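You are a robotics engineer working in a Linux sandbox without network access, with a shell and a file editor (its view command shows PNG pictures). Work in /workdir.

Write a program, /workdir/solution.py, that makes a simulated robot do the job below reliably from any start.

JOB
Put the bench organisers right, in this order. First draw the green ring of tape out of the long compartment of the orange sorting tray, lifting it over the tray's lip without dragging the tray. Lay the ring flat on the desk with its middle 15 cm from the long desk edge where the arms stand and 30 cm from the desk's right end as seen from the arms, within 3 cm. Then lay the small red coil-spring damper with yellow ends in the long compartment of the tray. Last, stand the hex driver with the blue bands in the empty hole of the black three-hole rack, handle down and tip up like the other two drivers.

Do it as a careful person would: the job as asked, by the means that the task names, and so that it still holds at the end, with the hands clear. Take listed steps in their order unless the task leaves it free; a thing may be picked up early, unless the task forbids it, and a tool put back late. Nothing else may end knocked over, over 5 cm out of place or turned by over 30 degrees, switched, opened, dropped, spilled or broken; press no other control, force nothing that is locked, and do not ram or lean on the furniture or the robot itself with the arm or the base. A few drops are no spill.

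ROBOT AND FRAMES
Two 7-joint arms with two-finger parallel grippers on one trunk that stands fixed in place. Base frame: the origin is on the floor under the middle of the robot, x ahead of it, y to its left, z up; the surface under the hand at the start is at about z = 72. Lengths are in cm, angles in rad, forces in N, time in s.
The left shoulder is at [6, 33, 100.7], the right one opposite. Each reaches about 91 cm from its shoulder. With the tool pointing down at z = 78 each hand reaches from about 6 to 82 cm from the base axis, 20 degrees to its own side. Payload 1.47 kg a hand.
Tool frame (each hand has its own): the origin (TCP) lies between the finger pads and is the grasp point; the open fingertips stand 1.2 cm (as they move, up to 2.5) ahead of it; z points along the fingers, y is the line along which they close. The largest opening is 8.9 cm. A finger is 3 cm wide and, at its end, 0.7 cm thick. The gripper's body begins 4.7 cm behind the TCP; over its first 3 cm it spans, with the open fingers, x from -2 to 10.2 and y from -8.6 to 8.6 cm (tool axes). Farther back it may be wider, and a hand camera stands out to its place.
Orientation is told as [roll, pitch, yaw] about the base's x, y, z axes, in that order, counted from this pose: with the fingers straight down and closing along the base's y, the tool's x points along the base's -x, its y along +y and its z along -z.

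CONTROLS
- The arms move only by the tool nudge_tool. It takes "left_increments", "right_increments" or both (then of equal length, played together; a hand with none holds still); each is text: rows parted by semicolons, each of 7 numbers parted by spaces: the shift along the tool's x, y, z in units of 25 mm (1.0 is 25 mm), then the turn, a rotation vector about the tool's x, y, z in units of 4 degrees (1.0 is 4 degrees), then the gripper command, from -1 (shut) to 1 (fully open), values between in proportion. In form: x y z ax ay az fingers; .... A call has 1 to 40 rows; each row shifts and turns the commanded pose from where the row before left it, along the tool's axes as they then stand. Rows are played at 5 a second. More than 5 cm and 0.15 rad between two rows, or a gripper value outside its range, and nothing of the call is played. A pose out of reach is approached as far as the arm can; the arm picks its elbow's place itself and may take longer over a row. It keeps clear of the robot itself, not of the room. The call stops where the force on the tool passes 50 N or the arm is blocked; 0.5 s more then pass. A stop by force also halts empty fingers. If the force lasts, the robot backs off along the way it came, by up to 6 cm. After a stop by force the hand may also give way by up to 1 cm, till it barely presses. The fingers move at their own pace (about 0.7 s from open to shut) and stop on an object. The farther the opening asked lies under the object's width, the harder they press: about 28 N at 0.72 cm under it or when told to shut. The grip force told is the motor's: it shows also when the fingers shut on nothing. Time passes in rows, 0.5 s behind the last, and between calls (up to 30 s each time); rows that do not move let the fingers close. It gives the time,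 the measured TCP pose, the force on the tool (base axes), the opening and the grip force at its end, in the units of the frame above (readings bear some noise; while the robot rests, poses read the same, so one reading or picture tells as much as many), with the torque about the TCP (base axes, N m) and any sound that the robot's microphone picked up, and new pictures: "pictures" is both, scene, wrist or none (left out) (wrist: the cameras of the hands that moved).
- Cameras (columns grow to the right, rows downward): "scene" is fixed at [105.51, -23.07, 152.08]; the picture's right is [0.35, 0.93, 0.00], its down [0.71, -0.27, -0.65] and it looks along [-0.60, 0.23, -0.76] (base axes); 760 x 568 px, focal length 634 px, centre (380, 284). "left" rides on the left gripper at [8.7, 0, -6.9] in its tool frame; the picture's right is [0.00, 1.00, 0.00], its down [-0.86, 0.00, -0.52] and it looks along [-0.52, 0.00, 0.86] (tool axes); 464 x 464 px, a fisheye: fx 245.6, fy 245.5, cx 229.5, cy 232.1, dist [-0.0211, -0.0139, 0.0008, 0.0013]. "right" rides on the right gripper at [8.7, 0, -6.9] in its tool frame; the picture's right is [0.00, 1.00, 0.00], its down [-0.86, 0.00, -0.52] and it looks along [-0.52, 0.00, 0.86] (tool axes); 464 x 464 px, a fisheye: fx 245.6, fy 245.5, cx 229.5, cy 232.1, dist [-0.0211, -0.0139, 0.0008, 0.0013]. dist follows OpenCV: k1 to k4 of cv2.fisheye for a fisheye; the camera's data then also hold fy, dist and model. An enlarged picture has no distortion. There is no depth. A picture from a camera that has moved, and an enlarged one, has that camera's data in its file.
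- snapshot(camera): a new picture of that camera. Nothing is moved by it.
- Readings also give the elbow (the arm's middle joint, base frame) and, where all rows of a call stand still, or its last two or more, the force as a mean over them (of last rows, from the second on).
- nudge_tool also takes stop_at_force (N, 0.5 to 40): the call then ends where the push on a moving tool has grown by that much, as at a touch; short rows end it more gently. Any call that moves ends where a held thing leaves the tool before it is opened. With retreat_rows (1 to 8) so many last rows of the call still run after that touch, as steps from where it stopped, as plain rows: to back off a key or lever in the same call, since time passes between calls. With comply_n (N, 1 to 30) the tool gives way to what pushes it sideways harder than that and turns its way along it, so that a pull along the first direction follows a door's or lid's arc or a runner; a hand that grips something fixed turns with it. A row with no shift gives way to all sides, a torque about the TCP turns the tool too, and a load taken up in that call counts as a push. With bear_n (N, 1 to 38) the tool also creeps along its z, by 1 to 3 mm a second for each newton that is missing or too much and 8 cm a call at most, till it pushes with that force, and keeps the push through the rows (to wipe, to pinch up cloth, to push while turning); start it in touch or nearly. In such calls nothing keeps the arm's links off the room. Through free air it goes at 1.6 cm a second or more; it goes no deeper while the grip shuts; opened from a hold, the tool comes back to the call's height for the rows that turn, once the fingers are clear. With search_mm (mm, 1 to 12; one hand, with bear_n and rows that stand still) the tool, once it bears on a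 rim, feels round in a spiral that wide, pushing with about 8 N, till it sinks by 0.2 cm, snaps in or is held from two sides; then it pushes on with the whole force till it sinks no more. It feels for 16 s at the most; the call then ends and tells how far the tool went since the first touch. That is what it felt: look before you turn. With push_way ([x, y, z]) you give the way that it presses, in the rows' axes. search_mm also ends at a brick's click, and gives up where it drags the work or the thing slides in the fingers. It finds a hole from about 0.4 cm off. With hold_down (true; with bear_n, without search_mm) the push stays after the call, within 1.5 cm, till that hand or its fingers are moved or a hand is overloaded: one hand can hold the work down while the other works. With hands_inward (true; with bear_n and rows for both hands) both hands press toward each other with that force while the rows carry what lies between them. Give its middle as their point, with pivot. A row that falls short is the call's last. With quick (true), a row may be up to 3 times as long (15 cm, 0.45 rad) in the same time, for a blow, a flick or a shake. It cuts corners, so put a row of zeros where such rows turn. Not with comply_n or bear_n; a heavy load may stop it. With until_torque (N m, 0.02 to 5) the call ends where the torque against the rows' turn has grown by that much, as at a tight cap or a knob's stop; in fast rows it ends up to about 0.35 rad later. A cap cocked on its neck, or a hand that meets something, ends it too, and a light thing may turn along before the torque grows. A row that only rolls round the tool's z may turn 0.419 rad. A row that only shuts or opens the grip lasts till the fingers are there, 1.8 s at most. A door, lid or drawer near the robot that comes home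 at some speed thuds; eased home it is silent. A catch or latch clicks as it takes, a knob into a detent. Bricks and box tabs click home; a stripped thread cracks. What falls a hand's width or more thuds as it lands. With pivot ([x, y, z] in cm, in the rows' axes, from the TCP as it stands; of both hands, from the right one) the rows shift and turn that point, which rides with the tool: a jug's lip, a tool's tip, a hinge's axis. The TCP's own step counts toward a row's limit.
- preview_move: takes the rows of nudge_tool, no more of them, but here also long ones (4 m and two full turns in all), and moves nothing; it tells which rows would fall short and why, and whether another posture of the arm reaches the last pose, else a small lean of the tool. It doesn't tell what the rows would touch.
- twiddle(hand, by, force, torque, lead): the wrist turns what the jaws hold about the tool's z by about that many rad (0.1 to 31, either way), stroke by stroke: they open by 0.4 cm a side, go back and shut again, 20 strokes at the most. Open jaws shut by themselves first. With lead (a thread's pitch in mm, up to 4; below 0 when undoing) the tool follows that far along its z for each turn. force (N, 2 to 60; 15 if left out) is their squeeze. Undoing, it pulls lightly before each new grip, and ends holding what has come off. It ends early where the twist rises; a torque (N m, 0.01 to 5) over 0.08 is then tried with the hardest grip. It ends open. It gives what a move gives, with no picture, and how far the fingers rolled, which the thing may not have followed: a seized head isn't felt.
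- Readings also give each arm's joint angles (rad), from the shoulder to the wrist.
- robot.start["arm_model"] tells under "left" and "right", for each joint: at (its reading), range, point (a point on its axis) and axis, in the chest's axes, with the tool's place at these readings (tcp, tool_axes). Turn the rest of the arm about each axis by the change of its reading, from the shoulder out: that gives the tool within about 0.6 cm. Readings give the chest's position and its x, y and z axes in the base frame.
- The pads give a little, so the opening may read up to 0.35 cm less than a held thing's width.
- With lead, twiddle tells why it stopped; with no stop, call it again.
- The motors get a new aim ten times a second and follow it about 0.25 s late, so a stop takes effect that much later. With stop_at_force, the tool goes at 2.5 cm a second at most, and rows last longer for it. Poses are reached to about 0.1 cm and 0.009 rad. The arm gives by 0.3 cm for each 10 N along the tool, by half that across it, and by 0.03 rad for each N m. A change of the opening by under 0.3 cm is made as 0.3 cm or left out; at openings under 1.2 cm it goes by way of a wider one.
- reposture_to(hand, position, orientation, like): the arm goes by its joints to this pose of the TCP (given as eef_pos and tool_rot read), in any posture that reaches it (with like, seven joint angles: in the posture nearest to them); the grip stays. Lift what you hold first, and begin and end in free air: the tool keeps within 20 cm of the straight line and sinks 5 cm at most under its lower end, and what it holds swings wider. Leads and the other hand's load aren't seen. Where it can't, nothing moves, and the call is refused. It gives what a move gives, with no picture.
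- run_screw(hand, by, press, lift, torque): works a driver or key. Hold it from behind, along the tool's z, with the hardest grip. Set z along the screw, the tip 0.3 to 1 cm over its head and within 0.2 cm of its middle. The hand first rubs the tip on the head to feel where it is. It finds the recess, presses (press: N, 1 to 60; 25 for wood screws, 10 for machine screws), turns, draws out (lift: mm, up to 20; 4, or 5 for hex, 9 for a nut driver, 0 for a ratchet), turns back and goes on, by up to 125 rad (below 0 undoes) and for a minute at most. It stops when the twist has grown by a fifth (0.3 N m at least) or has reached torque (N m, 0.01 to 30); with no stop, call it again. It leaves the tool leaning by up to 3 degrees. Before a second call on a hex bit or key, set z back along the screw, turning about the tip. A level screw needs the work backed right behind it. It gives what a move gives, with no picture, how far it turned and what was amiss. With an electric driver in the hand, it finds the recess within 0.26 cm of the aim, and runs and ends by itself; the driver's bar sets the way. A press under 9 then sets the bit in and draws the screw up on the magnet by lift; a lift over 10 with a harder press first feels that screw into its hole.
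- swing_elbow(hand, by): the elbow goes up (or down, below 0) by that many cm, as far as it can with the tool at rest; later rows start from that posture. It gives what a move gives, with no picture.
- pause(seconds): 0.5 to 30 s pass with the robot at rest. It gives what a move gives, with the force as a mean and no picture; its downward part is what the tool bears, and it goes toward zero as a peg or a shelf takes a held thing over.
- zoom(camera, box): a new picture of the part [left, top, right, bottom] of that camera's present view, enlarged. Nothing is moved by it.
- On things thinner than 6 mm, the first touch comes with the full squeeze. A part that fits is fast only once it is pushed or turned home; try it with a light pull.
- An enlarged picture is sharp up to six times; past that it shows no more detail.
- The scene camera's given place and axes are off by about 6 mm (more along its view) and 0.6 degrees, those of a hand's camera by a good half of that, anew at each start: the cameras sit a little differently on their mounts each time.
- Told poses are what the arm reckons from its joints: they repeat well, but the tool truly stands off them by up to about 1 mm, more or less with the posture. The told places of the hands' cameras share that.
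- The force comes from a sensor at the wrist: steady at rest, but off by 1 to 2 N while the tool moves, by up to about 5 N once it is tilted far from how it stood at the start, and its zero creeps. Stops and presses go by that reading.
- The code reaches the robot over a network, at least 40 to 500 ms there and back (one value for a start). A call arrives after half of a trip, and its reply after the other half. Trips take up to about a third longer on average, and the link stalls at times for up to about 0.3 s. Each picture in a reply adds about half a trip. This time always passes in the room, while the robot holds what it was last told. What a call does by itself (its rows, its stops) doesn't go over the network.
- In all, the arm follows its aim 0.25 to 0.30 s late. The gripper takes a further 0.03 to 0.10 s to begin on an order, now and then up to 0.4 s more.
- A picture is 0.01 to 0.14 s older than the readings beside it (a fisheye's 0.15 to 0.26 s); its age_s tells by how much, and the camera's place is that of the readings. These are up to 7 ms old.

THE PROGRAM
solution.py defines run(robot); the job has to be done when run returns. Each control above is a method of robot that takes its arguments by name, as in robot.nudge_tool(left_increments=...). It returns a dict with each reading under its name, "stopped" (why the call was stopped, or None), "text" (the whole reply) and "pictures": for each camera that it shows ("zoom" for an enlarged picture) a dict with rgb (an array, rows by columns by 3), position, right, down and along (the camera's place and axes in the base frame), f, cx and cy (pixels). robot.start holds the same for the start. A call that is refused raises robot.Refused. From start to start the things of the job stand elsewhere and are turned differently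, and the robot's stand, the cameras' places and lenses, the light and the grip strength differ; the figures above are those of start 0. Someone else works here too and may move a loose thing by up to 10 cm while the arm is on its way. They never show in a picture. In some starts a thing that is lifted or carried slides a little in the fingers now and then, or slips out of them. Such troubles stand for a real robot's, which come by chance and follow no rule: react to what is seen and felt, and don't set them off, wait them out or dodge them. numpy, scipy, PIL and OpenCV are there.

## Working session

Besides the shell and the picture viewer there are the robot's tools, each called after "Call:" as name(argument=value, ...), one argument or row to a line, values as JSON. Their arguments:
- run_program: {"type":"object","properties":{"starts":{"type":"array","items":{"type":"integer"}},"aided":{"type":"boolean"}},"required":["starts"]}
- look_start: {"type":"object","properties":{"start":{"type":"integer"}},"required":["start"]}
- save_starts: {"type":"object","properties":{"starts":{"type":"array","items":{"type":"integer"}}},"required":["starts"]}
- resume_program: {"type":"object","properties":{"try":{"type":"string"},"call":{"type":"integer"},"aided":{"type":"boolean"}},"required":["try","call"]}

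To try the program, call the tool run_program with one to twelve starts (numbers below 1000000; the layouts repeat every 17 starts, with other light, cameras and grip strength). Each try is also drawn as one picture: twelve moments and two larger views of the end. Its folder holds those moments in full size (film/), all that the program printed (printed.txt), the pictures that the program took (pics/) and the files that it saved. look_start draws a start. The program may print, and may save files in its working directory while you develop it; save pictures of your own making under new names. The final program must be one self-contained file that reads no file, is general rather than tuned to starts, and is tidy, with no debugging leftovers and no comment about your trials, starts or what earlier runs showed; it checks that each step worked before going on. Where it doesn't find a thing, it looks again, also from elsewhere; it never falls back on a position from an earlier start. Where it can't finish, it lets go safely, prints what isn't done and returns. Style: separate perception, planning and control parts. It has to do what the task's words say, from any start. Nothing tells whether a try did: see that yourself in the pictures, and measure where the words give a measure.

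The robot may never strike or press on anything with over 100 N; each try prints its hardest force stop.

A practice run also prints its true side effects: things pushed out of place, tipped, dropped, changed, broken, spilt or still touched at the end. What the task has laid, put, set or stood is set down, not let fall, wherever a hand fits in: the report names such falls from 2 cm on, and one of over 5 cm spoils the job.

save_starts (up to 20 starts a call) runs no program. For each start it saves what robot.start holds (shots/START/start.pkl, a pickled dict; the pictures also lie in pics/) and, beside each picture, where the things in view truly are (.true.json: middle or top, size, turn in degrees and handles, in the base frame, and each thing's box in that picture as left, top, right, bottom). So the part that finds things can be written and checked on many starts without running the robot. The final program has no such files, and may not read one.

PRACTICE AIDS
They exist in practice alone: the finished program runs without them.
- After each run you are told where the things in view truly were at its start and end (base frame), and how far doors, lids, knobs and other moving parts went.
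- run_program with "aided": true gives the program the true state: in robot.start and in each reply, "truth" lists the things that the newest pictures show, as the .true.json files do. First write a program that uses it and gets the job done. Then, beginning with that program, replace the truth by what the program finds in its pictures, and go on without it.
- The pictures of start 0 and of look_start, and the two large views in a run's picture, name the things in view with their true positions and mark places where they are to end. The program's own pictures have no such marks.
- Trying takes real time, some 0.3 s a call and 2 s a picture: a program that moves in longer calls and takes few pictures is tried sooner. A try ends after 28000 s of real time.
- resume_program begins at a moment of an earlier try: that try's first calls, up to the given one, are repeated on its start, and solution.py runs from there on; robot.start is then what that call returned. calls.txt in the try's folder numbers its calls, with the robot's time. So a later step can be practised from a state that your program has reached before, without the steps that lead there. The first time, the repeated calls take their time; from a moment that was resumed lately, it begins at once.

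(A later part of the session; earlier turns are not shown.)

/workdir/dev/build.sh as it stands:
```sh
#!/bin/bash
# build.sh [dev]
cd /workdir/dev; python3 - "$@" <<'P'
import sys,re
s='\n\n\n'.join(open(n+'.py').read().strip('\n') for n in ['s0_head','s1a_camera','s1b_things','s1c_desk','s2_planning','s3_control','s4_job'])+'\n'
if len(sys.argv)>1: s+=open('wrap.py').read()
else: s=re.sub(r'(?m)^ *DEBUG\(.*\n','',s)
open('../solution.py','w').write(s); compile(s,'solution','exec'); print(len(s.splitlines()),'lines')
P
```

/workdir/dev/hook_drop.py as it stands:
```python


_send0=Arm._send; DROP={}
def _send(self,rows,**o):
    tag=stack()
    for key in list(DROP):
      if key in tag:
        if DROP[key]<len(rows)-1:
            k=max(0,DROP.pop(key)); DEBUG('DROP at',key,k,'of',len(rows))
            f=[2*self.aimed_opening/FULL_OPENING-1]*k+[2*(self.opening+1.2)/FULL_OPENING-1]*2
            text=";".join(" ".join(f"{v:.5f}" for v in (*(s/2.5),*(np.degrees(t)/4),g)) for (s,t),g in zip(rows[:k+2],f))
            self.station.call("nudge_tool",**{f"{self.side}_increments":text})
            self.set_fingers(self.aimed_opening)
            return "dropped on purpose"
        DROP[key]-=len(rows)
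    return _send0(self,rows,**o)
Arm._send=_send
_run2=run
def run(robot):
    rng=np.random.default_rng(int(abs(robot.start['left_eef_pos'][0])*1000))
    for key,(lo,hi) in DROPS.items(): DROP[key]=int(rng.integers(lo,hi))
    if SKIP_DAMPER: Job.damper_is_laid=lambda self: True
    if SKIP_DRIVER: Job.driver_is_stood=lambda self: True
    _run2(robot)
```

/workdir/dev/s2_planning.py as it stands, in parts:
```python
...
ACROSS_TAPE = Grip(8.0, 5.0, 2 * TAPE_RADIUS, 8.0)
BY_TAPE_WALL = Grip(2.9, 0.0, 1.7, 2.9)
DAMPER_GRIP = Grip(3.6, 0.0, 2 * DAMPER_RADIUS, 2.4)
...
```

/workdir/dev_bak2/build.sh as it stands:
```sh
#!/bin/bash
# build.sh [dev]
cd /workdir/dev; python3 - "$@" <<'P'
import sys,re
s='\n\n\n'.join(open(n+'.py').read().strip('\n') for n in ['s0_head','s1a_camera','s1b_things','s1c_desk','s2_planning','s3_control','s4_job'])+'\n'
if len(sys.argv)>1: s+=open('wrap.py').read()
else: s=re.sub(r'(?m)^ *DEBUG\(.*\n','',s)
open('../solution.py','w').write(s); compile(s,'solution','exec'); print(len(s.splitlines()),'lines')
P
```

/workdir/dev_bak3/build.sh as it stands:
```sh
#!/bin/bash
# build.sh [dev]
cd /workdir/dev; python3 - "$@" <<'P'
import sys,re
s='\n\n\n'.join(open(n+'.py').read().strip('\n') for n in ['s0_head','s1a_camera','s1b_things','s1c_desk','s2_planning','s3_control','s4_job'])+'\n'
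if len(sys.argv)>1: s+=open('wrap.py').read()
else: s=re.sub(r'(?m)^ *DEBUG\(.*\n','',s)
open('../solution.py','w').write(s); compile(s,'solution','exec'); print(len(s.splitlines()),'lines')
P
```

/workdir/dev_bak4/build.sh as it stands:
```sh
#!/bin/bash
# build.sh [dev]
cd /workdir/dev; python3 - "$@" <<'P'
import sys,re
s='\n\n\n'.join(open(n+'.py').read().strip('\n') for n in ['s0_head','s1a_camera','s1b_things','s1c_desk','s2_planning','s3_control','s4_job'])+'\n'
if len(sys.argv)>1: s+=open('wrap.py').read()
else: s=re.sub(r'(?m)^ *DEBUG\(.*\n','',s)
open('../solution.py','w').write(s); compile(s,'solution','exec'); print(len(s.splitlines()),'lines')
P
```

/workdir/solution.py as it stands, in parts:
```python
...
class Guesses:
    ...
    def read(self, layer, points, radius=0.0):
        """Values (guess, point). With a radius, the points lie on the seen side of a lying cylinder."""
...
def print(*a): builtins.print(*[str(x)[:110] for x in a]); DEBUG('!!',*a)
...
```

Call:
run_program(
  starts=[0,5,13,8],
  aided=true,
)

```text
start 0: the program ran to its end; ended at 69 s after 39 calls; force stops 0; side effects: none; picture: runs/027_start0/film.png
truly, at the start (base frame, cm): insulating tape middle [43.7, 5.0, 73.3], turned -90.0 degrees; desk front top [37.0, 33.0, 72.0], turned -90.0 degrees; spare damper middle [49.5, 36.5, 72.7], turned -115.0 degrees; sorting tray top [43.7, 5.0, 72.4], turned -90.0 degrees; blue banded hex driver middle [35.4, -27.0, 72.8], turned -90.0 degrees; left rack hole top [68.0, -33.8, 72.4], turned -90.0 degrees; charger mode dial middle [69.2, 16.4, 77.0], turned to 35.0 degrees (shut -35.0, open 35.0); charger start button middle [69.2, 13.1, 76.2], slid to -0.0 (shut 0.0, open 0.2); balance board middle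 [63.5, 22.5, 72.8], turned -90.0 degrees; battery charger middle [72.0, 18.0, 74.6], turned -90.0 degrees; wheel nut middle [58.4, 27.6, 72.7], turned -30.0 degrees; wheel nut middle [56.6, 27.6, 72.7], turned -70.0 degrees; balance board lead middle [66.4, 26.3, 72.4]; parts dish middle [57.5, 28.4, 72.8], turned -90.0 degrees; cell checker middle [58.0, 6.0, 73.2], turned -98.0 degrees; wheel nut middle [58.4, 29.3, 72.7], turned -50.0 degrees
truly, at the end (base frame, cm): insulating tape middle [38.0, -14.3, 72.9], turned -89.0 degrees; desk front top [37.0, 33.0, 72.0], turned -90.0 degrees; spare damper middle [49.5, 36.5, 72.7], turned -115.0 degrees; sorting tray top [43.7, 5.0, 72.4], turned -90.0 degrees; blue banded hex driver middle [35.4, -27.0, 72.8], turned -90.0 degrees; left rack hole top [68.0, -33.8, 72.4], turned -90.0 degrees; large sealing ring middle [58.6, 61.3, 72.9], turned -90.0 degrees; small sealing ring middle [60.9, 61.5, 73.0], turned -89.0 degrees
truly, parts that move: charger mode dial turns from -35 (shut) to 35 (open) degrees: 35 at the start, 35 to 35 on the way, 35 at the end; charger start button slides from 0 (shut) to 2 (open) mm: -0 at the start, -0 to -0 on the way, -0 at the end
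All three steps are done.

start 5: the program ran to its end; ended at 74 s after 37 calls; force stops 0; side effects: none; picture: runs/027_start5/film.png
truly, at the start (base frame, cm): insulating tape middle [43.7, 15.0, 73.3], turned -90.0 degrees; desk front top [37.0, 43.0, 72.0], turned -90.0 degrees; spare damper middle [42.1, 28.4, 72.7], turned 107.0 degrees; sorting tray top [43.7, 15.0, 72.4], turned -90.0 degrees; blue banded hex driver middle [35.4, -17.0, 72.8], turned -90.0 degrees; left rack hole top [68.0, -23.8, 72.4], turned -90.0 degrees; charger mode dial middle [69.2, 26.4, 77.0], turned to 35.0 degrees (shut -35.0, open 35.0); charger start button middle [69.2, 23.1, 76.2], slid to -0.0 (shut 0.0, open 0.2); cell checker middle [58.0, 16.0, 73.2], turned -98.0 degrees; balance board middle [63.5, 32.5, 72.8], turned -90.0 degrees; battery charger middle [72.0, 28.0, 74.6], turned -90.0 degrees; wheel nut middle [58.4, 37.6, 72.7], turned -30.0 degrees; wheel nut middle [56.6, 37.6, 72.7], turned -70.0 degrees; balance board lead middle [66.4, 36.3, 72.4]; parts dish middle [57.5, 38.4, 72.8], turned -90.0 degrees; wheel nut middle [58.4, 39.3, 72.7], turned -50.0 degrees
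truly, at the end (base frame, cm): insulating tape middle [38.4, -4.5, 72.9], turned -88.0 degrees; desk front top [37.0, 43.0, 72.0], turned -90.0 degrees; spare damper middle [42.1, 28.4, 72.7], turned 107.0 degrees; sorting tray top [43.7, 15.0, 72.4], turned -90.0 degrees; blue banded hex driver middle [35.4, -17.0, 72.8], turned -90.0 degrees; left rack hole top [68.0, -23.8, 72.4], turned -90.0 degrees; parts dish middle [57.5, 38.4, 72.8], turned -90.0 degrees; large sealing ring middle [58.6, 71.3, 72.9], turned -90.0 degrees
truly, parts that move: charger mode dial turns from -35 (shut) to 35 (open) degrees: 35 at the start, 35 to 35 on the way, 35 at the end; charger start button slides from 0 (shut) to 2 (open) mm: -0 at the start, -0 to -0 on the way, -0 at the end
All three steps are done.

start 13: the program ran to its end; ended at 54 s after 33 calls; force stops 0; side effects: none; picture: runs/027_start13/film.png
truly, at the start (base frame, cm): insulating tape middle [38.7, 5.0, 73.3], turned -90.0 degrees; desk front top [32.0, 33.0, 72.0], turned -90.0 degrees; spare damper middle [23.5, 21.6, 72.7], turned 67.0 degrees; sorting tray top [38.7, 5.0, 72.4], turned -90.0 degrees; blue banded hex driver middle [30.4, -27.0, 72.8], turned -90.0 degrees; left rack hole top [63.0, -33.8, 72.4], turned -90.0 degrees; red banded hex driver middle [63.0, -37.0, 80.8], turned -90.0 degrees; silver banded hex driver middle [63.0, -40.2, 80.8], turned -90.0 degrees; bottle cap middle [62.5, -24.0, 82.7], turned -90.0 degrees; charger mode dial middle [64.2, 16.4, 77.0], turned to 35.0 degrees (shut -35.0, open 35.0); charger start button middle [64.2, 13.1, 76.2], slid to -0.0 (shut 0.0, open 0.2); cell checker middle [53.0, 6.0, 73.2], turned -98.0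 degrees; driver rack middle [63.0, -37.0, 74.5], turned -90.0 degrees; shock oil bottle middle [62.5, -24.0, 77.6], turned -90.0 degrees; balance board middle [58.5, 22.5, 72.8], turned -90.0 degrees; battery charger middle [67.0, 18.0, 74.6], turned -90.0 degrees
truly, at the end (base frame, cm): insulating tape middle [33.5, -14.6, 72.9], turned -85.0 degrees; desk front top [32.0, 33.0, 72.0], turned -90.0 degrees; spare damper middle [23.5, 21.6, 72.7], turned 67.0 degrees; sorting tray top [38.7, 5.0, 72.4], turned -90.0 degrees; blue banded hex driver middle [30.4, -27.0, 72.8], turned -90.0 degrees; left rack hole top [63.0, -33.8, 72.4], turned -90.0 degrees; silver banded hex driver middle [63.0, -40.2, 80.8], turned -90.0 degrees; red banded hex driver middle [63.0, -37.0, 80.8], turned -90.0 degrees; wheel nut middle [51.6, 29.3, 72.7], turned -90.0 degrees
truly, parts that move: charger mode dial turns from -35 (shut) to 35 (open) degrees: 35 at the start, 35 to 35 on the way, 35 at the end; charger start button slides from 0 (shut) to 2 (open) mm: -0 at the start, -0 to -0 on the way, -0 at the end; kitchen scale tare button slides from 0 (shut) to 2 (open) mm: -0 at the start, -0 to -0 on the way, -0 at the end
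All three steps are done.

start 8: the program ran to its end; ended at 51 s after 31 calls; force stops 0; side effects: none; picture: runs/027_start8/film.png
truly, at the start (base frame, cm): insulating tape middle [38.7, 10.0, 73.3], turned -90.0 degrees; desk front top [32.0, 38.0, 72.0], turned -90.0 degrees; spare damper middle [27.5, 29.6, 72.7], turned 133.0 degrees; sorting tray top [38.7, 10.0, 72.4], turned -90.0 degrees; blue banded hex driver middle [30.4, -22.0, 72.8], turned -90.0 degrees; left rack hole top [63.0, -28.8, 72.4], turned -90.0 degrees; charger mode dial middle [64.2, 21.4, 77.0], turned to 35.0 degrees (shut -35.0, open 35.0); charger start button middle [64.2, 18.1, 76.2], slid to -0.0 (shut 0.0, open 0.2); battery charger middle [67.0, 23.0, 74.6], turned -90.0 degrees; balance board middle [58.5, 27.5, 72.8], turned -90.0 degrees; cell checker middle [53.0, 11.0, 73.2], turned -98.0 degrees; balance board lead middle [61.4, 31.3, 72.4]; measuring cup middle [62.5, 2.5, 75.0], turned -90.0 degrees; bottle cap middle [62.5, -19.0, 82.7], turned -90.0 degrees; charger mains plug middle [82.3, 12.0, 78.6], turned -90.0 degrees; wheel nut middle [53.4, 32.6, 72.7], turned -30.0 degrees
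truly, at the end (base frame, cm): insulating tape middle [32.9, -10.0, 72.9], turned -91.0 degrees; desk front top [32.0, 38.0, 72.0], turned -90.0 degrees; spare damper middle [27.5, 29.6, 72.7], turned 133.0 degrees; sorting tray top [38.7, 10.0, 72.4], turned -90.0 degrees; blue banded hex driver middle [30.4, -22.0, 72.8], turned -90.0 degrees; left rack hole top [63.0, -28.8, 72.4], turned -90.0 degrees; wheel nut middle [51.6, 34.3, 72.7], turned -90.0 degrees; wheel nut middle [51.6, 32.6, 72.7], turned -70.0 degrees; wheel nut middle [53.4, 34.3, 72.7], turned -50.0 degrees; parts dish middle [52.5, 33.4, 72.8], turned -90.0 degrees; wheel nut middle [53.4, 32.6, 72.7], turned -30.0 degrees
truly, parts that move: charger mode dial turns from -35 (shut) to 35 (open) degrees: 35 at the start, 35 to 35 on the way, 35 at the end; charger start button slides from 0 (shut) to 2 (open) mm: -0 at the start, -0 to -0 on the way, -0 at the end
All three steps are done.
```

```bash
cd /workdir/runs; for d in 027*; do echo == $d; grep -E "insp|\*|!!|rank|take/set|feel" $d/log.txt | head -16 | sed -E 's/\[[^]]*\] ([0-9.]+ [0-9.]+ lay)/\1/' | cut -c1-130; done
```

```text
== 027_start0
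   rank 7 [(2.62, 'l', 2.5), (2.75, 'l', 2.5), (2.78, 'r', 2.5), (2.78, 'l', 2.5)] 1.744
   insp 12 green tape ring 0.582 [43.62  5.18 74.1 ] 244.9 err [-0.08  0.18]
   insp 13 green tape ring 0.793 [43.68  5.17 74.1 ] 244.9 err [-0.02  0.17]
nud l [44.4  7.4 75.8] 2.88 34.5 lay_tape/take/feel 
nud l [44.4  7.4 75.8] 1.79 35.8 lay_tape/take/set_fingers 
   *held insulating tape [-1.18 -2.21  2.25] -89.0 0 1.79 35.8
nud l [ 38.7 -12.1  75.4] 1.79 46.5 lay_tape/lay/feel stopped in row 20 (left hand): the force on the tool changed by as much as w
   !! All three steps are done.
== 027_start13
   rank 8 [(2.64, 'l', 2.5), (2.65, 'l', 2.5), (2.71, 'r', 2.5), (2.72, 'r', 2.5)] 1.935
   insp 7 green tape ring 0.444 [38.3   4.88 74.1 ] 202.3 err [-0.4  -0.12]
   insp 8 green tape ring 0.717 [38.31  4.91 74.1 ] 202.3 err [-0.39 -0.09]
nud l [39.1  2.7 75.8] 2.87 25.2 lay_tape/take/feel 
nud l [39.1  2.6 75.8] 1.72 26.3 lay_tape/take/set_fingers 
   *held insulating tape [-1.23  2.25  2.21] -85.0 0 1.72 26.3
nud l [ 34.2 -16.8  75.4] 1.72 36.0 lay_tape/lay/feel stopped in row 20 (left hand): the force on the tool changed by as much as w
   !! All three steps are done.
== 027_start5
   rank 6 [(2.66, 'l', 2.5), (2.68, 'l', 2.5), (2.8, 'r', 2.5), (2.84, 'r', 2.5)] 1.696
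   insp 10 green tape ring 0.508 [43.51 15.05 74.1 ] 0.7 err [-0.19  0.05]
   insp 11 green tape ring 0.751 [43.49 15.02 74.1 ] 0.7 err [-0.21  0.02]
nud l [44.2 12.8 75.8] 2.88 36.0 lay_tape/take/feel 
nud l [44.2 12.8 75.8] 1.73 37.4 lay_tape/take/set_fingers 
   *held insulating tape [-1.25  2.22  2.22] -88.0 1 1.73 37.4
nud l [39.  -6.7 75.5] 1.73 48.9 lay_tape/lay/feel stopped in row 20 (left hand): the force on the tool changed by as much as was 
   !! All three steps are done.
== 027_start8
   rank 8 [(2.59, 'l', 2.5), (2.6, 'l', 2.5), (2.68, 'r', 2.5), (2.79, 'l', 2.5)] 1.81
   insp 7 green tape ring 0.479 [38.46  9.96 74.1 ] 41.9 err [-0.24 -0.04]
   insp 8 green tape ring 0.779 [38.56  9.95 74.1 ] 41.9 err [-0.14 -0.05]
nud l [39.3 12.2 75.8] 2.83 22.4 lay_tape/take/feel 
nud l [39.3 12.2 75.8] 1.79 23.4 lay_tape/take/set_fingers 
   *held insulating tape [-1.24 -2.13  2.2 ] -91.0 0 1.79 23.4
nud l [33.6 -7.8 75.4] 1.79 33.0 lay_tape/lay/feel stopped in row 20 (left hand): the force on the tool changed by as much as was 
   !! All three steps are done.
```

```bash
cd /workdir/dev; sed -i 's/Grip(2.9, 0.0, 1.7, 2.9)/Grip(2.9, 0.0, 1.75, 2.9)/' s2_planning.py; cat > droptest.sh <<'E'
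#!/bin/bash
cd /workdir/dev; ./build.sh dev; cat hook_drop.py >> ../solution.py; echo "
DROPS=$1; SKIP_DAMPER=$2; SKIP_DRIVER=$3" >> ../solution.py
E
chmod +x droptest.sh; ./droptest.sh "{'lay_tape/carry_to':(0,7),'lay_damper/carry_to':(3,12)}" False True
```

```text
1601 lines
```

Call:
run_program(
  starts=[3,5,6,7,8,9,13,15],
  aided=true,
)

```text
start 3: the program ran to its end; ended at 519 s after 339 calls; force stops 0; side effects: none; picture: runs/028_start3/film.png
truly, at the start (base frame, cm): insulating tape middle [43.7, 15.0, 73.3], turned -90.0 degrees; desk front top [37.0, 43.0, 72.0], turned -90.0 degrees; spare damper middle [32.5, 28.2, 72.7], turned 178.0 degrees; sorting tray top [43.7, 15.0, 72.4], turned -90.0 degrees; blue banded hex driver middle [35.4, -17.0, 72.8], turned -90.0 degrees; left rack hole top [68.0, -23.8, 72.4], turned -90.0 degrees; bottle cap middle [67.5, -14.0, 82.7], turned -90.0 degrees; dusting brush middle [58.0, -15.0, 72.8], turned -82.0 degrees; cleaning toothbrush middle [53.5, -15.0, 72.8], turned -87.0 degrees; shock oil bottle middle [67.5, -14.0, 77.6], turned -90.0 degrees; red banded hex driver middle [68.0, -27.0, 80.8], turned -90.0 degrees; silver banded hex driver middle [68.0, -30.2, 80.8], turned -90.0 degrees; driver rack middle [68.0, -27.0, 74.5], turned -90.0 degrees; kitchen scale tare button middle [73.4, -10.5, 73.9], slid to -0.0 (shut 0.0, open 0.2); sponge middle [58.0, 4.0, 73.6]; rod end middle [38.1, 18.5, 72.6], turned -100.0 degrees
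truly, at the end (base frame, cm): insulating tape middle [38.2, -5.0, 72.9], turned -80.0 degrees; desk front top [37.0, 43.0, 72.0], turned -90.0 degrees; spare damper middle [37.2, 17.3, 73.1], turned -168.0 degrees; sorting tray top [44.9, 13.4, 72.4], turned -78.0 degrees; blue banded hex driver middle [35.4, -17.0, 72.8], turned -90.0 degrees; left rack hole top [68.0, -23.8, 72.4], turned -90.0 degrees; parts dish middle [57.5, 38.4, 72.8], turned -90.0 degrees; large sealing ring middle [58.6, 71.3, 72.9], turned -90.0 degrees
truly, parts that move: kitchen scale tare button slides from 0 (shut) to 2 (open) mm: -0 at the start, -0 to -0 on the way, -0 at the end; charger mode dial turns from -35 (shut) to 35 (open) degrees: 35 at the start, 35 to 35 on the way, 35 at the end
Setback: dropped on purpose
Setback: the green tape ring is not where it was seen
Setback: dropped on purpose
Setback: the fingers closed on more than the red damper
Setback: the fingers closed on more than the red damper
Setback: the fingers came down on something
Setback: the fingers closed on more than the red damper
Setback: the red damper is not in the fingers
Setback: the red damper is not in the fingers
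Setback: the fingers closed on more than the red damper
Setback: the red damper is not in the fingers
Setback: the fingers closed on more than the red damper
Setback: the fingers closed on more than the red damper
Setback: the red damper is not in the fingers
Not done: lay the damper in the tray; stand the driver in the rack

start 5: the program ran to its end; ended at 171 s after 89 calls; force stops 0; side effects: none; picture: runs/028_start5/film.png
truly, at the start (base frame, cm): insulating tape middle [43.7, 15.0, 73.3], turned -90.0 degrees; desk front top [37.0, 43.0, 72.0], turned -90.0 degrees; spare damper middle [42.1, 28.4, 72.7], turned 107.0 degrees; sorting tray top [43.7, 15.0, 72.4], turned -90.0 degrees; blue banded hex driver middle [35.4, -17.0, 72.8], turned -90.0 degrees; left rack hole top [68.0, -23.8, 72.4], turned -90.0 degrees; charger mode dial middle [69.2, 26.4, 77.0], turned to 35.0 degrees (shut -35.0, open 35.0); charger start button middle [69.2, 23.1, 76.2], slid to -0.0 (shut 0.0, open 0.2); cell checker middle [58.0, 16.0, 73.2], turned -98.0 degrees; balance board middle [63.5, 32.5, 72.8], turned -90.0 degrees; battery charger middle [72.0, 28.0, 74.6], turned -90.0 degrees; wheel nut middle [58.4, 37.6, 72.7], turned -30.0 degrees; wheel nut middle [56.6, 37.6, 72.7], turned -70.0 degrees; balance board lead middle [66.4, 36.3, 72.4]; parts dish middle [57.5, 38.4, 72.8], turned -90.0 degrees; wheel nut middle [58.4, 39.3, 72.7], turned -50.0 degrees
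truly, at the end (base frame, cm): insulating tape middle [38.3, -4.6, 72.9], turned -89.0 degrees; desk front top [37.0, 43.0, 72.0], turned -90.0 degrees; spare damper middle [43.8, 15.1, 73.1], turned 90.0 degrees; sorting tray top [43.7, 15.0, 72.4], turned -90.0 degrees; blue banded hex driver middle [35.4, -17.0, 72.8], turned -90.0 degrees; left rack hole top [68.0, -23.8, 72.4], turned -90.0 degrees; parts dish middle [57.5, 38.4, 72.8], turned -90.0 degrees; large sealing ring middle [58.6, 71.3, 72.9], turned -90.0 degrees
truly, parts that move: charger mode dial turns from -35 (shut) to 35 (open) degrees: 35 at the start, 35 to 35 on the way, 35 at the end; charger start button slides from 0 (shut) to 2 (open) mm: -0 at the start, -0 to -0 on the way, -0 at the end
Setback: dropped on purpose
All three steps are done.

start 6: the program ran to its end; ended at 159 s after 106 calls; force stops 0; side effects: none; picture: runs/028_start6/film.png
truly, at the start (base frame, cm): insulating tape middle [38.7, 10.0, 73.3], turned -90.0 degrees; desk front top [32.0, 38.0, 72.0], turned -90.0 degrees; spare damper middle [40.3, 25.9, 72.7], turned 19.0 degrees; sorting tray top [38.7, 10.0, 72.4], turned -90.0 degrees; blue banded hex driver middle [30.4, -22.0, 72.8], turned -90.0 degrees; left rack hole top [63.0, -28.8, 72.4], turned -90.0 degrees; charger start button middle [64.2, 18.1, 76.2], slid to -0.0 (shut 0.0, open 0.2); charger mode dial middle [64.2, 21.4, 77.0], turned to 35.0 degrees (shut -35.0, open 35.0); cell checker middle [53.0, 11.0, 73.2], turned -98.0 degrees; silver banded hex driver middle [63.0, -35.2, 80.8], turned -90.0 degrees; red banded hex driver middle [63.0, -32.0, 80.8], turned -90.0 degrees; bottle cap middle [62.5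, -19.0, 82.7], turned -90.0 degrees; measuring cup middle [62.5, 2.5, 75.0], turned -90.0 degrees; driver rack middle [63.0, -32.0, 74.5], turned -90.0 degrees; sponge middle [53.0, -1.0, 73.6]; battery charger middle [67.0, 23.0, 74.6], turned -90.0 degrees
truly, at the end (base frame, cm): insulating tape middle [33.5, -8.7, 72.9], turned -80.0 degrees; desk front top [32.0, 38.0, 72.0], turned -90.0 degrees; spare damper middle [38.4, 10.0, 73.1], turned 90.0 degrees; sorting tray top [38.7, 9.9, 72.4], turned -90.0 degrees; blue banded hex driver middle [30.4, -22.0, 72.8], turned -90.0 degrees; left rack hole top [63.0, -28.8, 72.4], turned -90.0 degrees; large sealing ring middle [53.6, 66.3, 72.9], turned -90.0 degrees; socket spanner middle [57.1, 69.7, 73.2], turned -125.0 degrees; wheel nut middle [51.6, 34.3, 72.7], turned -90.0 degrees; motor mount middle [55.0, 73.1, 73.2], turned -110.0 degrees; bag zip strip middle [61.1, 58.5, 72.5], turned -90.0 degrees; wheel nut middle [51.6, 32.6, 72.7], turned -70.0 degrees; wheel nut middle [53.4, 34.3, 72.7], turned -50.0 degrees; parts dish middle [52.5, 33.4, 72.8], turned -90.0 degrees; wheel nut middle [53.4, 32.6, 72.7], turned -30.0 degrees; foam tape pad middle [55.5, 77.9, 73.2], turned -118.0 degrees
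truly, parts that move: charger start button slides from 0 (shut) to 2 (open) mm: -0 at the start, -0 to -0 on the way, -0 at the end; charger mode dial turns from -35 (shut) to 35 (open) degrees: 35 at the start, 35 to 35 on the way, 35 at the end; kitchen scale tare button slides from 0 (shut) to 2 (open) mm: -0 at the start, -0 to -0 on the way, -0 at the end
Setback: dropped on purpose
Setback: stopped in row 7 (left hand): the held thing left the tool
Setback: dropped on purpose
All three steps are done.

start 7: the program ran to its end; ended at 153 s after 87 calls; force stops 0; side effects: none; picture: runs/028_start7/film.png
truly, at the start (base frame, cm): insulating tape middle [38.7, 15.0, 73.3], turned -90.0 degrees; desk front top [32.0, 43.0, 72.0], turned -90.0 degrees; spare damper middle [35.3, 28.8, 72.7], turned 136.0 degrees; sorting tray top [38.7, 15.0, 72.4], turned -90.0 degrees; blue banded hex driver middle [30.4, -17.0, 72.8], turned -90.0 degrees; left rack hole top [63.0, -23.8, 72.4], turned -90.0 degrees; bottle cap middle [62.5, -14.0, 82.7], turned -90.0 degrees; charger mode dial middle [64.2, 26.4, 77.0], turned to 35.0 degrees (shut -35.0, open 35.0); shock oil bottle middle [62.5, -14.0, 77.6], turned -90.0 degrees; charger start button middle [64.2, 23.1, 76.2], slid to -0.0 (shut 0.0, open 0.2); balance board middle [58.5, 32.5, 72.8], turned -90.0 degrees; wheel nut middle [53.4, 37.6, 72.7], turned -30.0 degrees; wheel nut middle [51.6, 37.6, 72.7], turned -70.0 degrees; wheel nut middle [53.4, 39.3, 72.7], turned -50.0 degrees; parts dish middle [52.5, 38.4, 72.8], turned -90.0 degrees; dusting brush middle [53.0, -15.0, 72.8], turned -82.0 degrees
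truly, at the end (base frame, cm): insulating tape middle [32.9, -4.8, 72.9], turned -95.0 degrees; desk front top [32.0, 43.0, 72.0], turned -90.0 degrees; spare damper middle [39.2, 14.5, 73.1], turned 89.0 degrees; sorting tray top [38.7, 15.0, 72.4], turned -90.0 degrees; blue banded hex driver middle [30.4, -17.0, 72.8], turned -90.0 degrees; left rack hole top [63.0, -23.8, 72.4], turned -90.0 degrees; wheel nut middle [51.6, 39.3, 72.7], turned -90.0 degrees; wheel nut middle [51.6, 37.6, 72.7], turned -70.0 degrees; wheel nut middle [53.4, 39.3, 72.7], turned -50.0 degrees; parts dish middle [52.5, 38.4, 72.8], turned -90.0 degrees; large sealing ring middle [53.6, 71.3, 72.9], turned -90.0 degrees; wheel nut middle [53.4, 37.6, 72.7], turned -30.0 degrees; bag zip strip middle [61.1, 63.5, 72.5], turned -90.0 degrees; socket spanner middle [57.1, 74.7, 73.2], turned -125.0 degrees; motor mount middle [55.0, 78.1, 73.2], turned -110.0 degrees
truly, parts that move: charger mode dial turns from -35 (shut) to 35 (open) degrees: 35 at the start, 35 to 35 on the way, 35 at the end; charger start button slides from 0 (shut) to 2 (open) mm: -0 at the start, -0 to -0 on the way, -0 at the end; kitchen scale tare button slides from 0 (shut) to 2 (open) mm: -0 at the start, -0 to -0 on the way, -0 at the end
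Setback: dropped on purpose
All three steps are done.

start 8: the program ran to its end; ended at 202 s after 135 calls; force stops 0; side effects: none; picture: runs/028_start8/film.png
truly, at the start (base frame, cm): insulating tape middle [38.7, 10.0, 73.3], turned -90.0 degrees; desk front top [32.0, 38.0, 72.0], turned -90.0 degrees; spare damper middle [27.5, 29.6, 72.7], turned 133.0 degrees; sorting tray top [38.7, 10.0, 72.4], turned -90.0 degrees; blue banded hex driver middle [30.4, -22.0, 72.8], turned -90.0 degrees; left rack hole top [63.0, -28.8, 72.4], turned -90.0 degrees; charger mode dial middle [64.2, 21.4, 77.0], turned to 35.0 degrees (shut -35.0, open 35.0); charger start button middle [64.2, 18.1, 76.2], slid to -0.0 (shut 0.0, open 0.2); battery charger middle [67.0, 23.0, 74.6], turned -90.0 degrees; balance board middle [58.5, 27.5, 72.8], turned -90.0 degrees; cell checker middle [53.0, 11.0, 73.2], turned -98.0 degrees; balance board lead middle [61.4, 31.3, 72.4]; measuring cup middle [62.5, 2.5, 75.0], turned -90.0 degrees; bottle cap middle [62.5, -19.0, 82.7], turned -90.0 degrees; charger mains plug middle [82.3, 12.0, 78.6], turned -90.0 degrees; wheel nut middle [53.4, 32.6, 72.7], turned -30.0 degrees
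truly, at the end (base frame, cm): insulating tape middle [33.0, -9.8, 72.9], turned -85.0 degrees; desk front top [32.0, 38.0, 72.0], turned -90.0 degrees; spare damper middle [39.1, 9.7, 73.1], turned 89.0 degrees; sorting tray top [38.7, 10.0, 72.4], turned -90.0 degrees; blue banded hex driver middle [30.4, -22.0, 72.8], turned -90.0 degrees; left rack hole top [63.0, -28.8, 72.4], turned -90.0 degrees; large sealing ring middle [53.6, 66.3, 72.9], turned -90.0 degrees; socket spanner middle [57.1, 69.7, 73.2], turned -125.0 degrees; wheel nut middle [51.6, 34.3, 72.7], turned -90.0 degrees; motor mount middle [55.0, 73.1, 73.2], turned -110.0 degrees; bag zip strip middle [61.1, 58.5, 72.5], turned -90.0 degrees; wheel nut middle [51.6, 32.6, 72.7], turned -70.0 degrees; wheel nut middle [53.4, 34.3, 72.7], turned -50.0 degrees; parts dish middle [52.5, 33.4, 72.8], turned -90.0 degrees; wheel nut middle [53.4, 32.6, 72.7], turned -30.0 degrees; foam tape pad middle [55.5, 77.9, 73.2], turned -118.0 degrees
truly, parts that move: charger mode dial turns from -35 (shut) to 35 (open) degrees: 35 at the start, 35 to 35 on the way, 35 at the end; charger start button slides from 0 (shut) to 2 (open) mm: -0 at the start, -0 to -0 on the way, -0 at the end; kitchen scale tare button slides from 0 (shut) to 2 (open) mm: -0 at the start, -0 to -0 on the way, -0 at the end
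Setback: dropped on purpose
Setback: the fingers came down on something
Setback: dropped on purpose
All three steps are done.

start 9: the program ran to its end; ended at 353 s after 225 calls; force stops 0; side effects: none; picture: runs/028_start9/film.png
truly, at the start (base frame, cm): insulating tape middle [38.7, 10.0, 73.3], turned -90.0 degrees; desk front top [32.0, 38.0, 72.0], turned -90.0 degrees; spare damper middle [30.1, 23.1, 72.7], turned -154.0 degrees; sorting tray top [38.7, 10.0, 72.4], turned -90.0 degrees; blue banded hex driver middle [30.4, -22.0, 72.8], turned -90.0 degrees; left rack hole top [63.0, -28.8, 72.4], turned -90.0 degrees; cell checker middle [53.0, 11.0, 73.2], turned -98.0 degrees; sponge middle [53.0, -1.0, 73.6]; bottle cap middle [62.5, -19.0, 82.7], turned -90.0 degrees; sorting tray middle [35.0, 10.0, 73.1], turned -90.0 degrees; ball bearing middle [33.0, 7.2, 72.6], turned -90.0 degrees; rod end middle [33.1, 13.5, 72.6], turned -100.0 degrees; rod end middle [32.5, 12.1, 72.6], turned -15.0 degrees; measuring cup middle [62.5, 2.5, 75.0], turned -90.0 degrees; ball bearing middle [31.0, 5.7, 72.6], turned -90.0 degrees; ball bearing middle [30.0, 8.0, 72.6], turned -90.0 degrees
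truly, at the end (base frame, cm): insulating tape middle [33.5, -9.3, 72.9], turned -91.0 degrees; desk front top [32.0, 38.0, 72.0], turned -90.0 degrees; spare damper middle [37.9, 9.3, 73.1], turned -94.0 degrees; sorting tray top [38.7, 10.1, 72.4], turned -90.0 degrees; blue banded hex driver middle [30.4, -22.0, 72.8], turned -90.0 degrees; left rack hole top [63.0, -28.8, 72.4], turned -90.0 degrees; large sealing ring middle [53.6, 66.3, 72.9], turned -90.0 degrees; socket spanner middle [57.1, 69.7, 73.2], turned -125.0 degrees; wheel nut middle [51.6, 34.3, 72.7], turned -90.0 degrees; motor mount middle [55.0, 73.1, 73.2], turned -110.0 degrees; bag zip strip middle [61.1, 58.5, 72.5], turned -90.0 degrees; wheel nut middle [51.6, 32.6, 72.7], turned -70.0 degrees; wheel nut middle [53.4, 34.3, 72.7], turned -50.0 degrees; parts dish middle [52.5, 33.4, 72.8], turned -90.0 degrees; wheel nut middle [53.4, 32.6, 72.7], turned -30.0 degrees; foam tape pad middle [55.5, 77.9, 73.2], turned -118.0 degrees
truly, parts that move: charger start button slides from 0 (shut) to 2 (open) mm: -0 at the start, -0 to -0 on the way, -0 at the end; kitchen scale tare button slides from 0 (shut) to 2 (open) mm: -0 at the start, -0 to -0 on the way, -0 at the end
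Setback: dropped on purpose
Setback: dropped on purpose
Setback: the red damper is not where it was seen
Setback: the red damper is not where it was seen
Setback: the red damper is not where it was seen
Setback: the red damper is not where it was seen
Setback: the red damper is not in the fingers
Setback: the red damper is not in the fingers
All three steps are done.

start 13: the program ran to its end; ended at 163 s after 113 calls; force stops 0; side effects: none; picture: runs/028_start13/film.png
truly, at the start (base frame, cm): insulating tape middle [38.7, 5.0, 73.3], turned -90.0 degrees; desk front top [32.0, 33.0, 72.0], turned -90.0 degrees; spare damper middle [23.5, 21.6, 72.7], turned 67.0 degrees; sorting tray top [38.7, 5.0, 72.4], turned -90.0 degrees; blue banded hex driver middle [30.4, -27.0, 72.8], turned -90.0 degrees; left rack hole top [63.0, -33.8, 72.4], turned -90.0 degrees; red banded hex driver middle [63.0, -37.0, 80.8], turned -90.0 degrees; silver banded hex driver middle [63.0, -40.2, 80.8], turned -90.0 degrees; bottle cap middle [62.5, -24.0, 82.7], turned -90.0 degrees; charger mode dial middle [64.2, 16.4, 77.0], turned to 35.0 degrees (shut -35.0, open 35.0); charger start button middle [64.2, 13.1, 76.2], slid to -0.0 (shut 0.0, open 0.2); cell checker middle [53.0, 6.0, 73.2], turned -98.0 degrees; driver rack middle [63.0, -37.0, 74.5], turned -90.0 degrees; shock oil bottle middle [62.5, -24.0, 77.6], turned -90.0 degrees; balance board middle [58.5, 22.5, 72.8], turned -90.0 degrees; battery charger middle [67.0, 18.0, 74.6], turned -90.0 degrees
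truly, at the end (base frame, cm): insulating tape middle [33.1, -15.2, 72.9], turned -81.0 degrees; desk front top [32.0, 33.0, 72.0], turned -90.0 degrees; spare damper middle [38.9, 5.0, 73.1], turned 90.0 degrees; sorting tray top [38.7, 5.0, 72.4], turned -90.0 degrees; blue banded hex driver middle [30.4, -27.0, 72.8], turned -90.0 degrees; left rack hole top [63.0, -33.8, 72.4], turned -90.0 degrees; large sealing ring middle [53.6, 61.3, 72.9], turned -90.0 degrees; motor mount middle [55.0, 68.1, 73.2], turned -110.0 degrees; socket spanner middle [57.1, 64.7, 73.2], turned -125.0 degrees; foam tape pad middle [55.5, 72.9, 73.2], turned -118.0 degrees; bag zip strip middle [61.1, 53.5, 72.5], turned -90.0 degrees; silver banded hex driver middle [63.0, -40.2, 80.8], turned -90.0 degrees; red banded hex driver middle [63.0, -37.0, 80.8], turned -90.0 degrees; spares bag film middle [61.0, 71.2, 73.8], its own corners [[50.2, 88.5, 73.0], [50.2, 53.9, 72.5], [71.9, 53.9, 72.5], [71.9, 88.5, 73.0]], 93% lying open; wheel nut middle [51.6, 29.3, 72.7], turned -90.0 degrees
truly, parts that move: charger mode dial turns from -35 (shut) to 35 (open) degrees: 35 at the start, 35 to 35 on the way, 35 at the end; charger start button slides from 0 (shut) to 2 (open) mm: -0 at the start, -0 to -0 on the way, -0 at the end; kitchen scale tare button slides from 0 (shut) to 2 (open) mm: -0 at the start, -0 to -0 on the way, -0 at the end
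Setback: dropped on purpose
Setback: dropped on purpose
All three steps are done.

start 15: the program ran to its end; ended at 176 s after 116 calls; force stops 0; side effects: none; picture: runs/028_start15/film.png
truly, at the start (base frame, cm): insulating tape middle [38.7, 15.0, 73.3], turned -90.0 degrees; desk front top [32.0, 43.0, 72.0], turned -90.0 degrees; spare damper middle [38.7, 29.7, 72.7], turned 169.0 degrees; sorting tray top [38.7, 15.0, 72.4], turned -90.0 degrees; blue banded hex driver middle [30.4, -17.0, 72.8], turned -90.0 degrees; left rack hole top [63.0, -23.8, 72.4], turned -90.0 degrees; bottle cap middle [62.5, -14.0, 82.7], turned -90.0 degrees; charger start button middle [64.2, 23.1, 76.2], slid to -0.0 (shut 0.0, open 0.2); charger mode dial middle [64.2, 26.4, 77.0], turned to 35.0 degrees (shut -35.0, open 35.0); red banded hex driver middle [63.0, -27.0, 80.8], turned -90.0 degrees; silver banded hex driver middle [63.0, -30.2, 80.8], turned -90.0 degrees; cell checker middle [53.0, 16.0, 73.2], turned -98.0 degrees; measuring cup middle [62.5, 7.5, 75.0], turned -90.0 degrees; driver rack middle [63.0, -27.0, 74.5], turned -90.0 degrees; battery charger middle [67.0, 28.0, 74.6], turned -90.0 degrees; shock oil bottle middle [62.5, -14.0, 77.6], turned -90.0 degrees
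truly, at the end (base frame, cm): insulating tape middle [33.2, -4.7, 72.9], turned -93.0 degrees; desk front top [32.0, 43.0, 72.0], turned -90.0 degrees; spare damper middle [38.5, 15.2, 73.1], turned 89.0 degrees; sorting tray top [38.7, 15.0, 72.4], turned -90.0 degrees; blue banded hex driver middle [30.4, -17.0, 72.8], turned -90.0 degrees; left rack hole top [63.0, -23.8, 72.4], turned -90.0 degrees; wheel nut middle [51.6, 39.3, 72.7], turned -90.0 degrees; wheel nut middle [53.4, 39.3, 72.7], turned -50.0 degrees; large sealing ring middle [53.6, 71.3, 72.9], turned -90.0 degrees; parts dish middle [52.5, 38.4, 72.8], turned -90.0 degrees; wheel nut middle [53.4, 37.6, 72.7], turned -30.0 degrees; bag zip strip middle [61.1, 63.5, 72.5], turned -90.0 degrees; socket spanner middle [57.1, 74.7, 73.2], turned -125.0 degrees; motor mount middle [55.0, 78.1, 73.2], turned -110.0 degrees
truly, parts that move: charger start button slides from 0 (shut) to 2 (open) mm: -0 at the start, -0 to -0 on the way, -0 at the end; charger mode dial turns from -35 (shut) to 35 (open) degrees: 35 at the start, 35 to 35 on the way, 35 at the end; kitchen scale tare button slides from 0 (shut) to 2 (open) mm: -0 at the start, -0 to -0 on the way, -0 at the end
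Setback: dropped on purpose
Setback: dropped on purpose
All three steps are done.
```

```bash
cd /workdir; grep -E "insp|\*moved (spare|sorting)|!!|rank|damper/take/(set|feel)" runs/028_start3/log.txt | sed -n 8,60p | sed -E 's/\[[^]]*\] ([0-9.]+ [0-9.]+ lay)/\1/' | cut -c1-130; echo; grep -E "insp|spot.*damper|\*moved (spare|sorting)|!!|rank|damper/take/(set|feel)" runs/028_start9/log.txt | sed -n 8,70p | sed -E 's/\[[^]]*\] ([0-9.]+ [0-9.]+ lay)/\1/' | cut -c1-130
```

```text
   !! Setback: the green tape ring is not where it was seen
   rank 16 [(0.05, 'l', 0.0), (0.08, 'l', 0.0), (0.11, 'l', 0.0), (0.13, 'r', 0.0)] 3.435
   insp 18 green tape ring 1.0 [32.66 -0.45 74.1 ] 322.6 err [-0.14  0.05]
   insp 19 green tape ring 1.0 [32.63 -0.35 74.1 ] 322.6 err [-0.17  0.15]
   rank 4 [(0.35, 'l', 0.0), (0.52, 'r', 0.0), (0.77, 'l', 0.0), (0.99, 'r', 0.0)] 1.142
   insp 22 red damper 1.208 [32.75 28.19 72.7 ] 176.9 err [ 0.25 -0.01]
   insp 23 red damper 1.183 [32.61 28.17 72.7 ] 181.7 err [ 0.11 -0.03]
   insp 24 red damper 1.157 [32.62 28.19 72.7 ] 177.8 err [ 0.12 -0.01]
nud l [32.6 28.2 74.6] 3.63 115.1 lay_damper/take/feel 
nud l [32.6 28.2 74.6] 1.36 116.3 lay_damper/take/set_fingers 
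   *moved spare damper [38.1 21.5 76.2] 177.0 -> [36.4 20.3 73.1] -175.0 72 lay_damper/carry_to/carry/move 121.7
   !! Setback: dropped on purpose
   rank 3 [(13.06, 'l', 0.0), (13.12, 'l', 0.0), (13.21, 'r', 0.0)] 1.04
   insp 27 red damper 1.178 [36.61 20.57 72.7 ] 186.5 err [0.21 0.27]
   insp 28 red damper 1.125 [36.88 20.62 72.7 ] 187.1 err [0.48 0.32]
nud l [36.8 20.6 74.8] 3.55 147.3 lay_damper/take/feel stopped in row 13 (left hand): the force on the tool changed by as much as 
nud l [36.8 20.6 74.9] 1.64 148.5 lay_damper/take/set_fingers 
   *moved comp [43.7 15.  72.4] -90.0 -> [44.5 15.9 72.4] -83.0 None lay_damper/take/set_fingers 148.5
   *moved sorting tray [40.  15.  73.1] -90.0 -> [40.8 15.4 73.1] -83.0 0 lay_damper/take/set_fingers 148.5
nud l [36.8 20.6 74.9] 2.46 149.6 lay_damper/take/set_fingers 
   *moved spare damper [36.4 20.4 73.1] -173.0 -> [36.4 20.  73.1] -173.0 90 lay_damper/take/set_fingers 149.6
   *moved comp [44.5 15.9 72.4] -83.0 -> [44.5 15.4 72.4] -83.0 None lay_damper/take/set_fingers 149.6
   *moved sorting tray [40.8 15.4 73.1] -83.0 -> [40.8 15.  73.1] -83.0 0 lay_damper/take/set_fingers 149.6
   !! Setback: the fingers closed on more than the red damper
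   rank 8 [(20.13, 'r', 2.38), (20.21, 'r', 1.78), (20.22, 'l', 1.78), (20.42, 'r', 2.38)] 2.34
   insp 31 red damper 0.888 [36.36 20.15 72.7 ] 190.2 err [0.06 0.05]
   insp 32 red damper 1.034 [36.56 20.19 72.7 ] 189.7 err [0.26 0.09]
nud r [33.9 19.8 75.4] 3.59 177.5 lay_damper/take/feel stopped in row 13 (right hand): the force on the tool changed by as much as
nud r [33.8 19.8 75.5] 1.64 178.8 lay_damper/take/set_fingers 
nud r [33.8 19.8 75.4] 2.46 179.8 lay_damper/take/set_fingers 
   *moved spare damper [36.4 20.1 73.1] -171.0 -> [36.4 19.8 73.1] -170.0 90 lay_damper/take/set_fingers 179.8
   !! Setback: the fingers closed on more than the red damper
   rank 4 [(23.69, 'l', 1.78), (23.71, 'r', 1.78), (23.9, 'r', 1.78), (24.22, 'l', 1.78)] 1.181
   insp 35 red damper 1.105 [36.32 19.79 72.7 ] 191.3 err [-0.08 -0.01]
   insp 36 red damper 1.131 [36.42 19.92 72.7 ] 190.8 err [0.02 0.12]
nud r [38.5 20.4 76.4] 3.59 212.0 lay_damper/take/feel stopped in row 5 (right hand): the force on the tool changed by as much as 
   !! Setback: the fingers came down on something
   rank 4 [(32.74, 'l', 0.0), (32.74, 'r', 0.0), (32.94, 'r', 0.0), (33.28, 'l', 0.0)] 1.126
   insp 39 red damper 1.071 [36.3  19.75 72.7 ] 189.3 err [-0.1  -0.05]
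   insp 40 red damper 1.148 [36.54 19.83 72.7 ] 189.6 err [0.14 0.03]
nud r [36.6 19.9 74.8] 3.63 247.8 lay_damper/take/feel 
nud r [36.6 20.  74.9] 1.64 253.5 lay_damper/take/set_fingers 
nud r [36.5 20.  74.9] 2.46 254.9 lay_damper/take/set_fingers 
   !! Setback: the fingers closed on more than the red damper
   rank 4 [(41.68, 'l', 1.78), (41.7, 'r', 1.78), (41.89, 'r', 1.78), (42.21, 'l', 1.78)] 1.16
   insp 43 red damper 1.017 [36.43 19.63 72.7 ] 191.2 err [ 0.03 -0.17]
   insp 44 red damper 1.053 [36.18 19.62 72.7 ] 191.8 err [-0.22 -0.18]
nud r [38.3 20.2 76.4] 3.55 291.3 lay_damper/take/feel stopped in row 6 (right hand): the force on the tool changed by as much as 
nud r [38.4 20.1 76.6] 0.0 292.5 lay_damper/take/set_fingers 
   *moved spare damper [36.5 19.8 73.1] -170.0 -> [36.7 18.8 73.1] -170.0 90 lay_damper/take/set_fingers 292.5
   *moved comp [44.3 15.5 72.4] -80.0 -> [44.6 14.9 72.4] -80.0 None lay_damper/take/set_fingers 292.5
   *moved sorting tray [40.7 14.9 73.1] -80.0 -> [40.9 14.2 73.1] -80.0 0 lay_damper/take/set_fingers 292.5
   !! Setback: the red damper is not in the fingers

   insp 15 green tape ring 0.975 [36.68 -0.4  74.1 ] 234.9 err [-0.22 -0.3 ]
   rank 3 [(0.32, 'r', 0.0), (0.36, 'l', 0.0), (0.39, 'l', 0.0)] 1.009
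   insp 18 red damper 1.219 [29.99 22.93 72.7 ] 206.2 err [-0.11 -0.17]
   insp 19 red damper 1.194 [29.94 22.82 72.7 ] 204.6 err [-0.16 -0.28]
nud r [29.9 22.9 74.6] 3.57 98.4 lay_damper/take/feel 
nud r [29.9 22.9 74.6] 1.35 99.7 lay_damper/take/set_fingers 
   *moved spare damper [30.1 22.9 76.2] -156.0 -> [34.  18.7 73.7] -69.0 78 lay_damper/carry_to/carry/move 103.0
   !! Setback: dropped on purpose
   spot 21 red damper 0.966 [34.24 19.16] 120.3 err [0.24 0.46]
   rank 4 [(1.93, 'l', 1.78), (1.98, 'r', 1.78), (2.1, 'l', 1.78), (2.1, 'r', 1.78)] 1.018
   insp 22 red damper 0.609 [33.82 18.93 72.7 ] 120.6 err [-0.18  0.23]
   !! Setback: the red damper is not where it was seen
   spot 25 red damper 0.963 [34.24 19.21] 121.7 err [0.24 0.51]
   rank 4 [(1.93, 'l', 1.78), (1.98, 'r', 1.78), (2.1, 'r', 1.78), (2.11, 'l', 1.78)] 0.958
   !! Setback: the red damper is not where it was seen
   spot 28 red damper 0.927 [34.26 19.24] 119.4 err [0.26 0.54]
   rank 4 [(1.92, 'l', 1.78), (1.98, 'r', 1.78), (2.09, 'l', 1.78), (2.1, 'r', 1.78)] 0.978
   insp 29 red damper 1.051 [33.34 19.54 75.1 ] 113.5 err [-0.66  0.84]
   !! Setback: the red damper is not where it was seen
   spot 32 red damper 0.916 [34.17 19.09] 118.3 err [0.17 0.39]
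   rank 8 [(1.92, 'l', 1.78), (1.95, 'l', 0.0), (1.98, 'r', 1.78), (2.01, 'r', 0.0)] 1.812
   insp 33 red damper 0.376 [33.8  18.96 72.7 ] 124.6 err [-0.2   0.26]
   !! Setback: the red damper is not where it was seen
   spot 36 red damper 0.926 [34.17 19.18] 119.5 err [0.17 0.48]
   rank 4 [(1.92, 'l', 1.78), (1.98, 'r', 1.78), (2.09, 'l', 1.78), (2.1, 'r', 1.78)] 0.995
   insp 37 red damper 1.11 [33.84 19.75 75.1 ] 113.9 err [-0.16  1.05]
   insp 38 red damper 0.704 [33.55 20.11 75.1 ] 111.2 err [-0.45  1.41]
   insp 39 red damper 0.617 [33.59 20.14 75.1 ] 111.4 err [-0.41  1.44]
nud l [32.8 22.3 76.4] 3.63 234.3 lay_damper/take/feel 
nud l [32.8 22.3 76.4] 0.0 235.6 lay_damper/take/set_fingers 
   !! Setback: the red damper is not in the fingers
   spot 41 red damper 0.954 [34.09 19.15] 116.9 err [0.09 0.45]
   rank 4 [(1.92, 'l', 1.78), (1.98, 'r', 1.78), (2.08, 'l', 1.78), (2.11, 'r', 1.78)] 0.926
   insp 42 red damper 1.13 [33.76 19.81 75.1 ] 113.5 err [-0.24  1.11]
   insp 43 red damper 0.707 [33.6  20.09 75.1 ] 111.3 err [-0.4   1.39]
nud l [32.8 22.1 76.4] 3.6 274.6 lay_damper/take/feel 
nud l [32.8 22.1 76.4] 0.0 275.9 lay_damper/take/set_fingers 
   !! Setback: the red damper is not in the fingers
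   spot 45 red damper 0.96 [34.18 19.37] 117.8 err [0.18 0.67]
   rank 4 [(1.93, 'l', 1.78), (1.99, 'r', 1.78), (2.08, 'l', 1.78), (2.11, 'r', 1.78)] 0.922
   insp 46 red damper 0.605 [33.91 18.96 72.7 ] 122.2 err [-0.09  0.26]
   insp 47 red damper 0.375 [33.88 19.2  72.7 ] 119.1 err [-0.12  0.5 ]
nud r [32.8 21.2 74.6] 3.6 315.4 lay_damper/take/feel 
nud r [32.8 21.2 74.6] 1.47 316.6 lay_damper/take/set_fingers 
   *moved spare damper [38.6  9.7 74.1] -89.0 -> [37.9  9.3 73.1] -94.0 135 lay_damper/lay/let_go/set_fingers 327.6
   spot 49 red damper 1.041 [37.62  9.54] 84.7 err [-0.28  0.24]
   spot 52 red damper 0.551 [38.1   9.61] 85.2 err [0.2  0.31]
   !! All three steps are done.
```

```bash
cd /workdir/dev; ./build.sh; cd ..; cp solution.py solution_v5.py; awk 'length>120{print FILENAME": "FNR": "length}' solution.py; grep -n -i "debug\|truth\|hook\|open(" solution.py; python3 - <<'E'
import re,ast
s=open('solution.py').read(); t=ast.parse(s)
names=set()
for n in ast.walk(t):
    if isinstance(n,(ast.FunctionDef,ast.ClassDef)): names.add(n.name)
for n in t.body:
    if isinstance(n,ast.Assign):
        for x in ast.walk(n.targets[0]):
            if isinstance(x,ast.Name): names.add(x.id)
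print([n for n in names if len(re.findall(r'\b'+n+r'\b',s))<2])
E
python3 -m pyflakes solution.py 2>&1 | head
```

```text
1528 lines
[]
python3.13: No module named pyflakes
```

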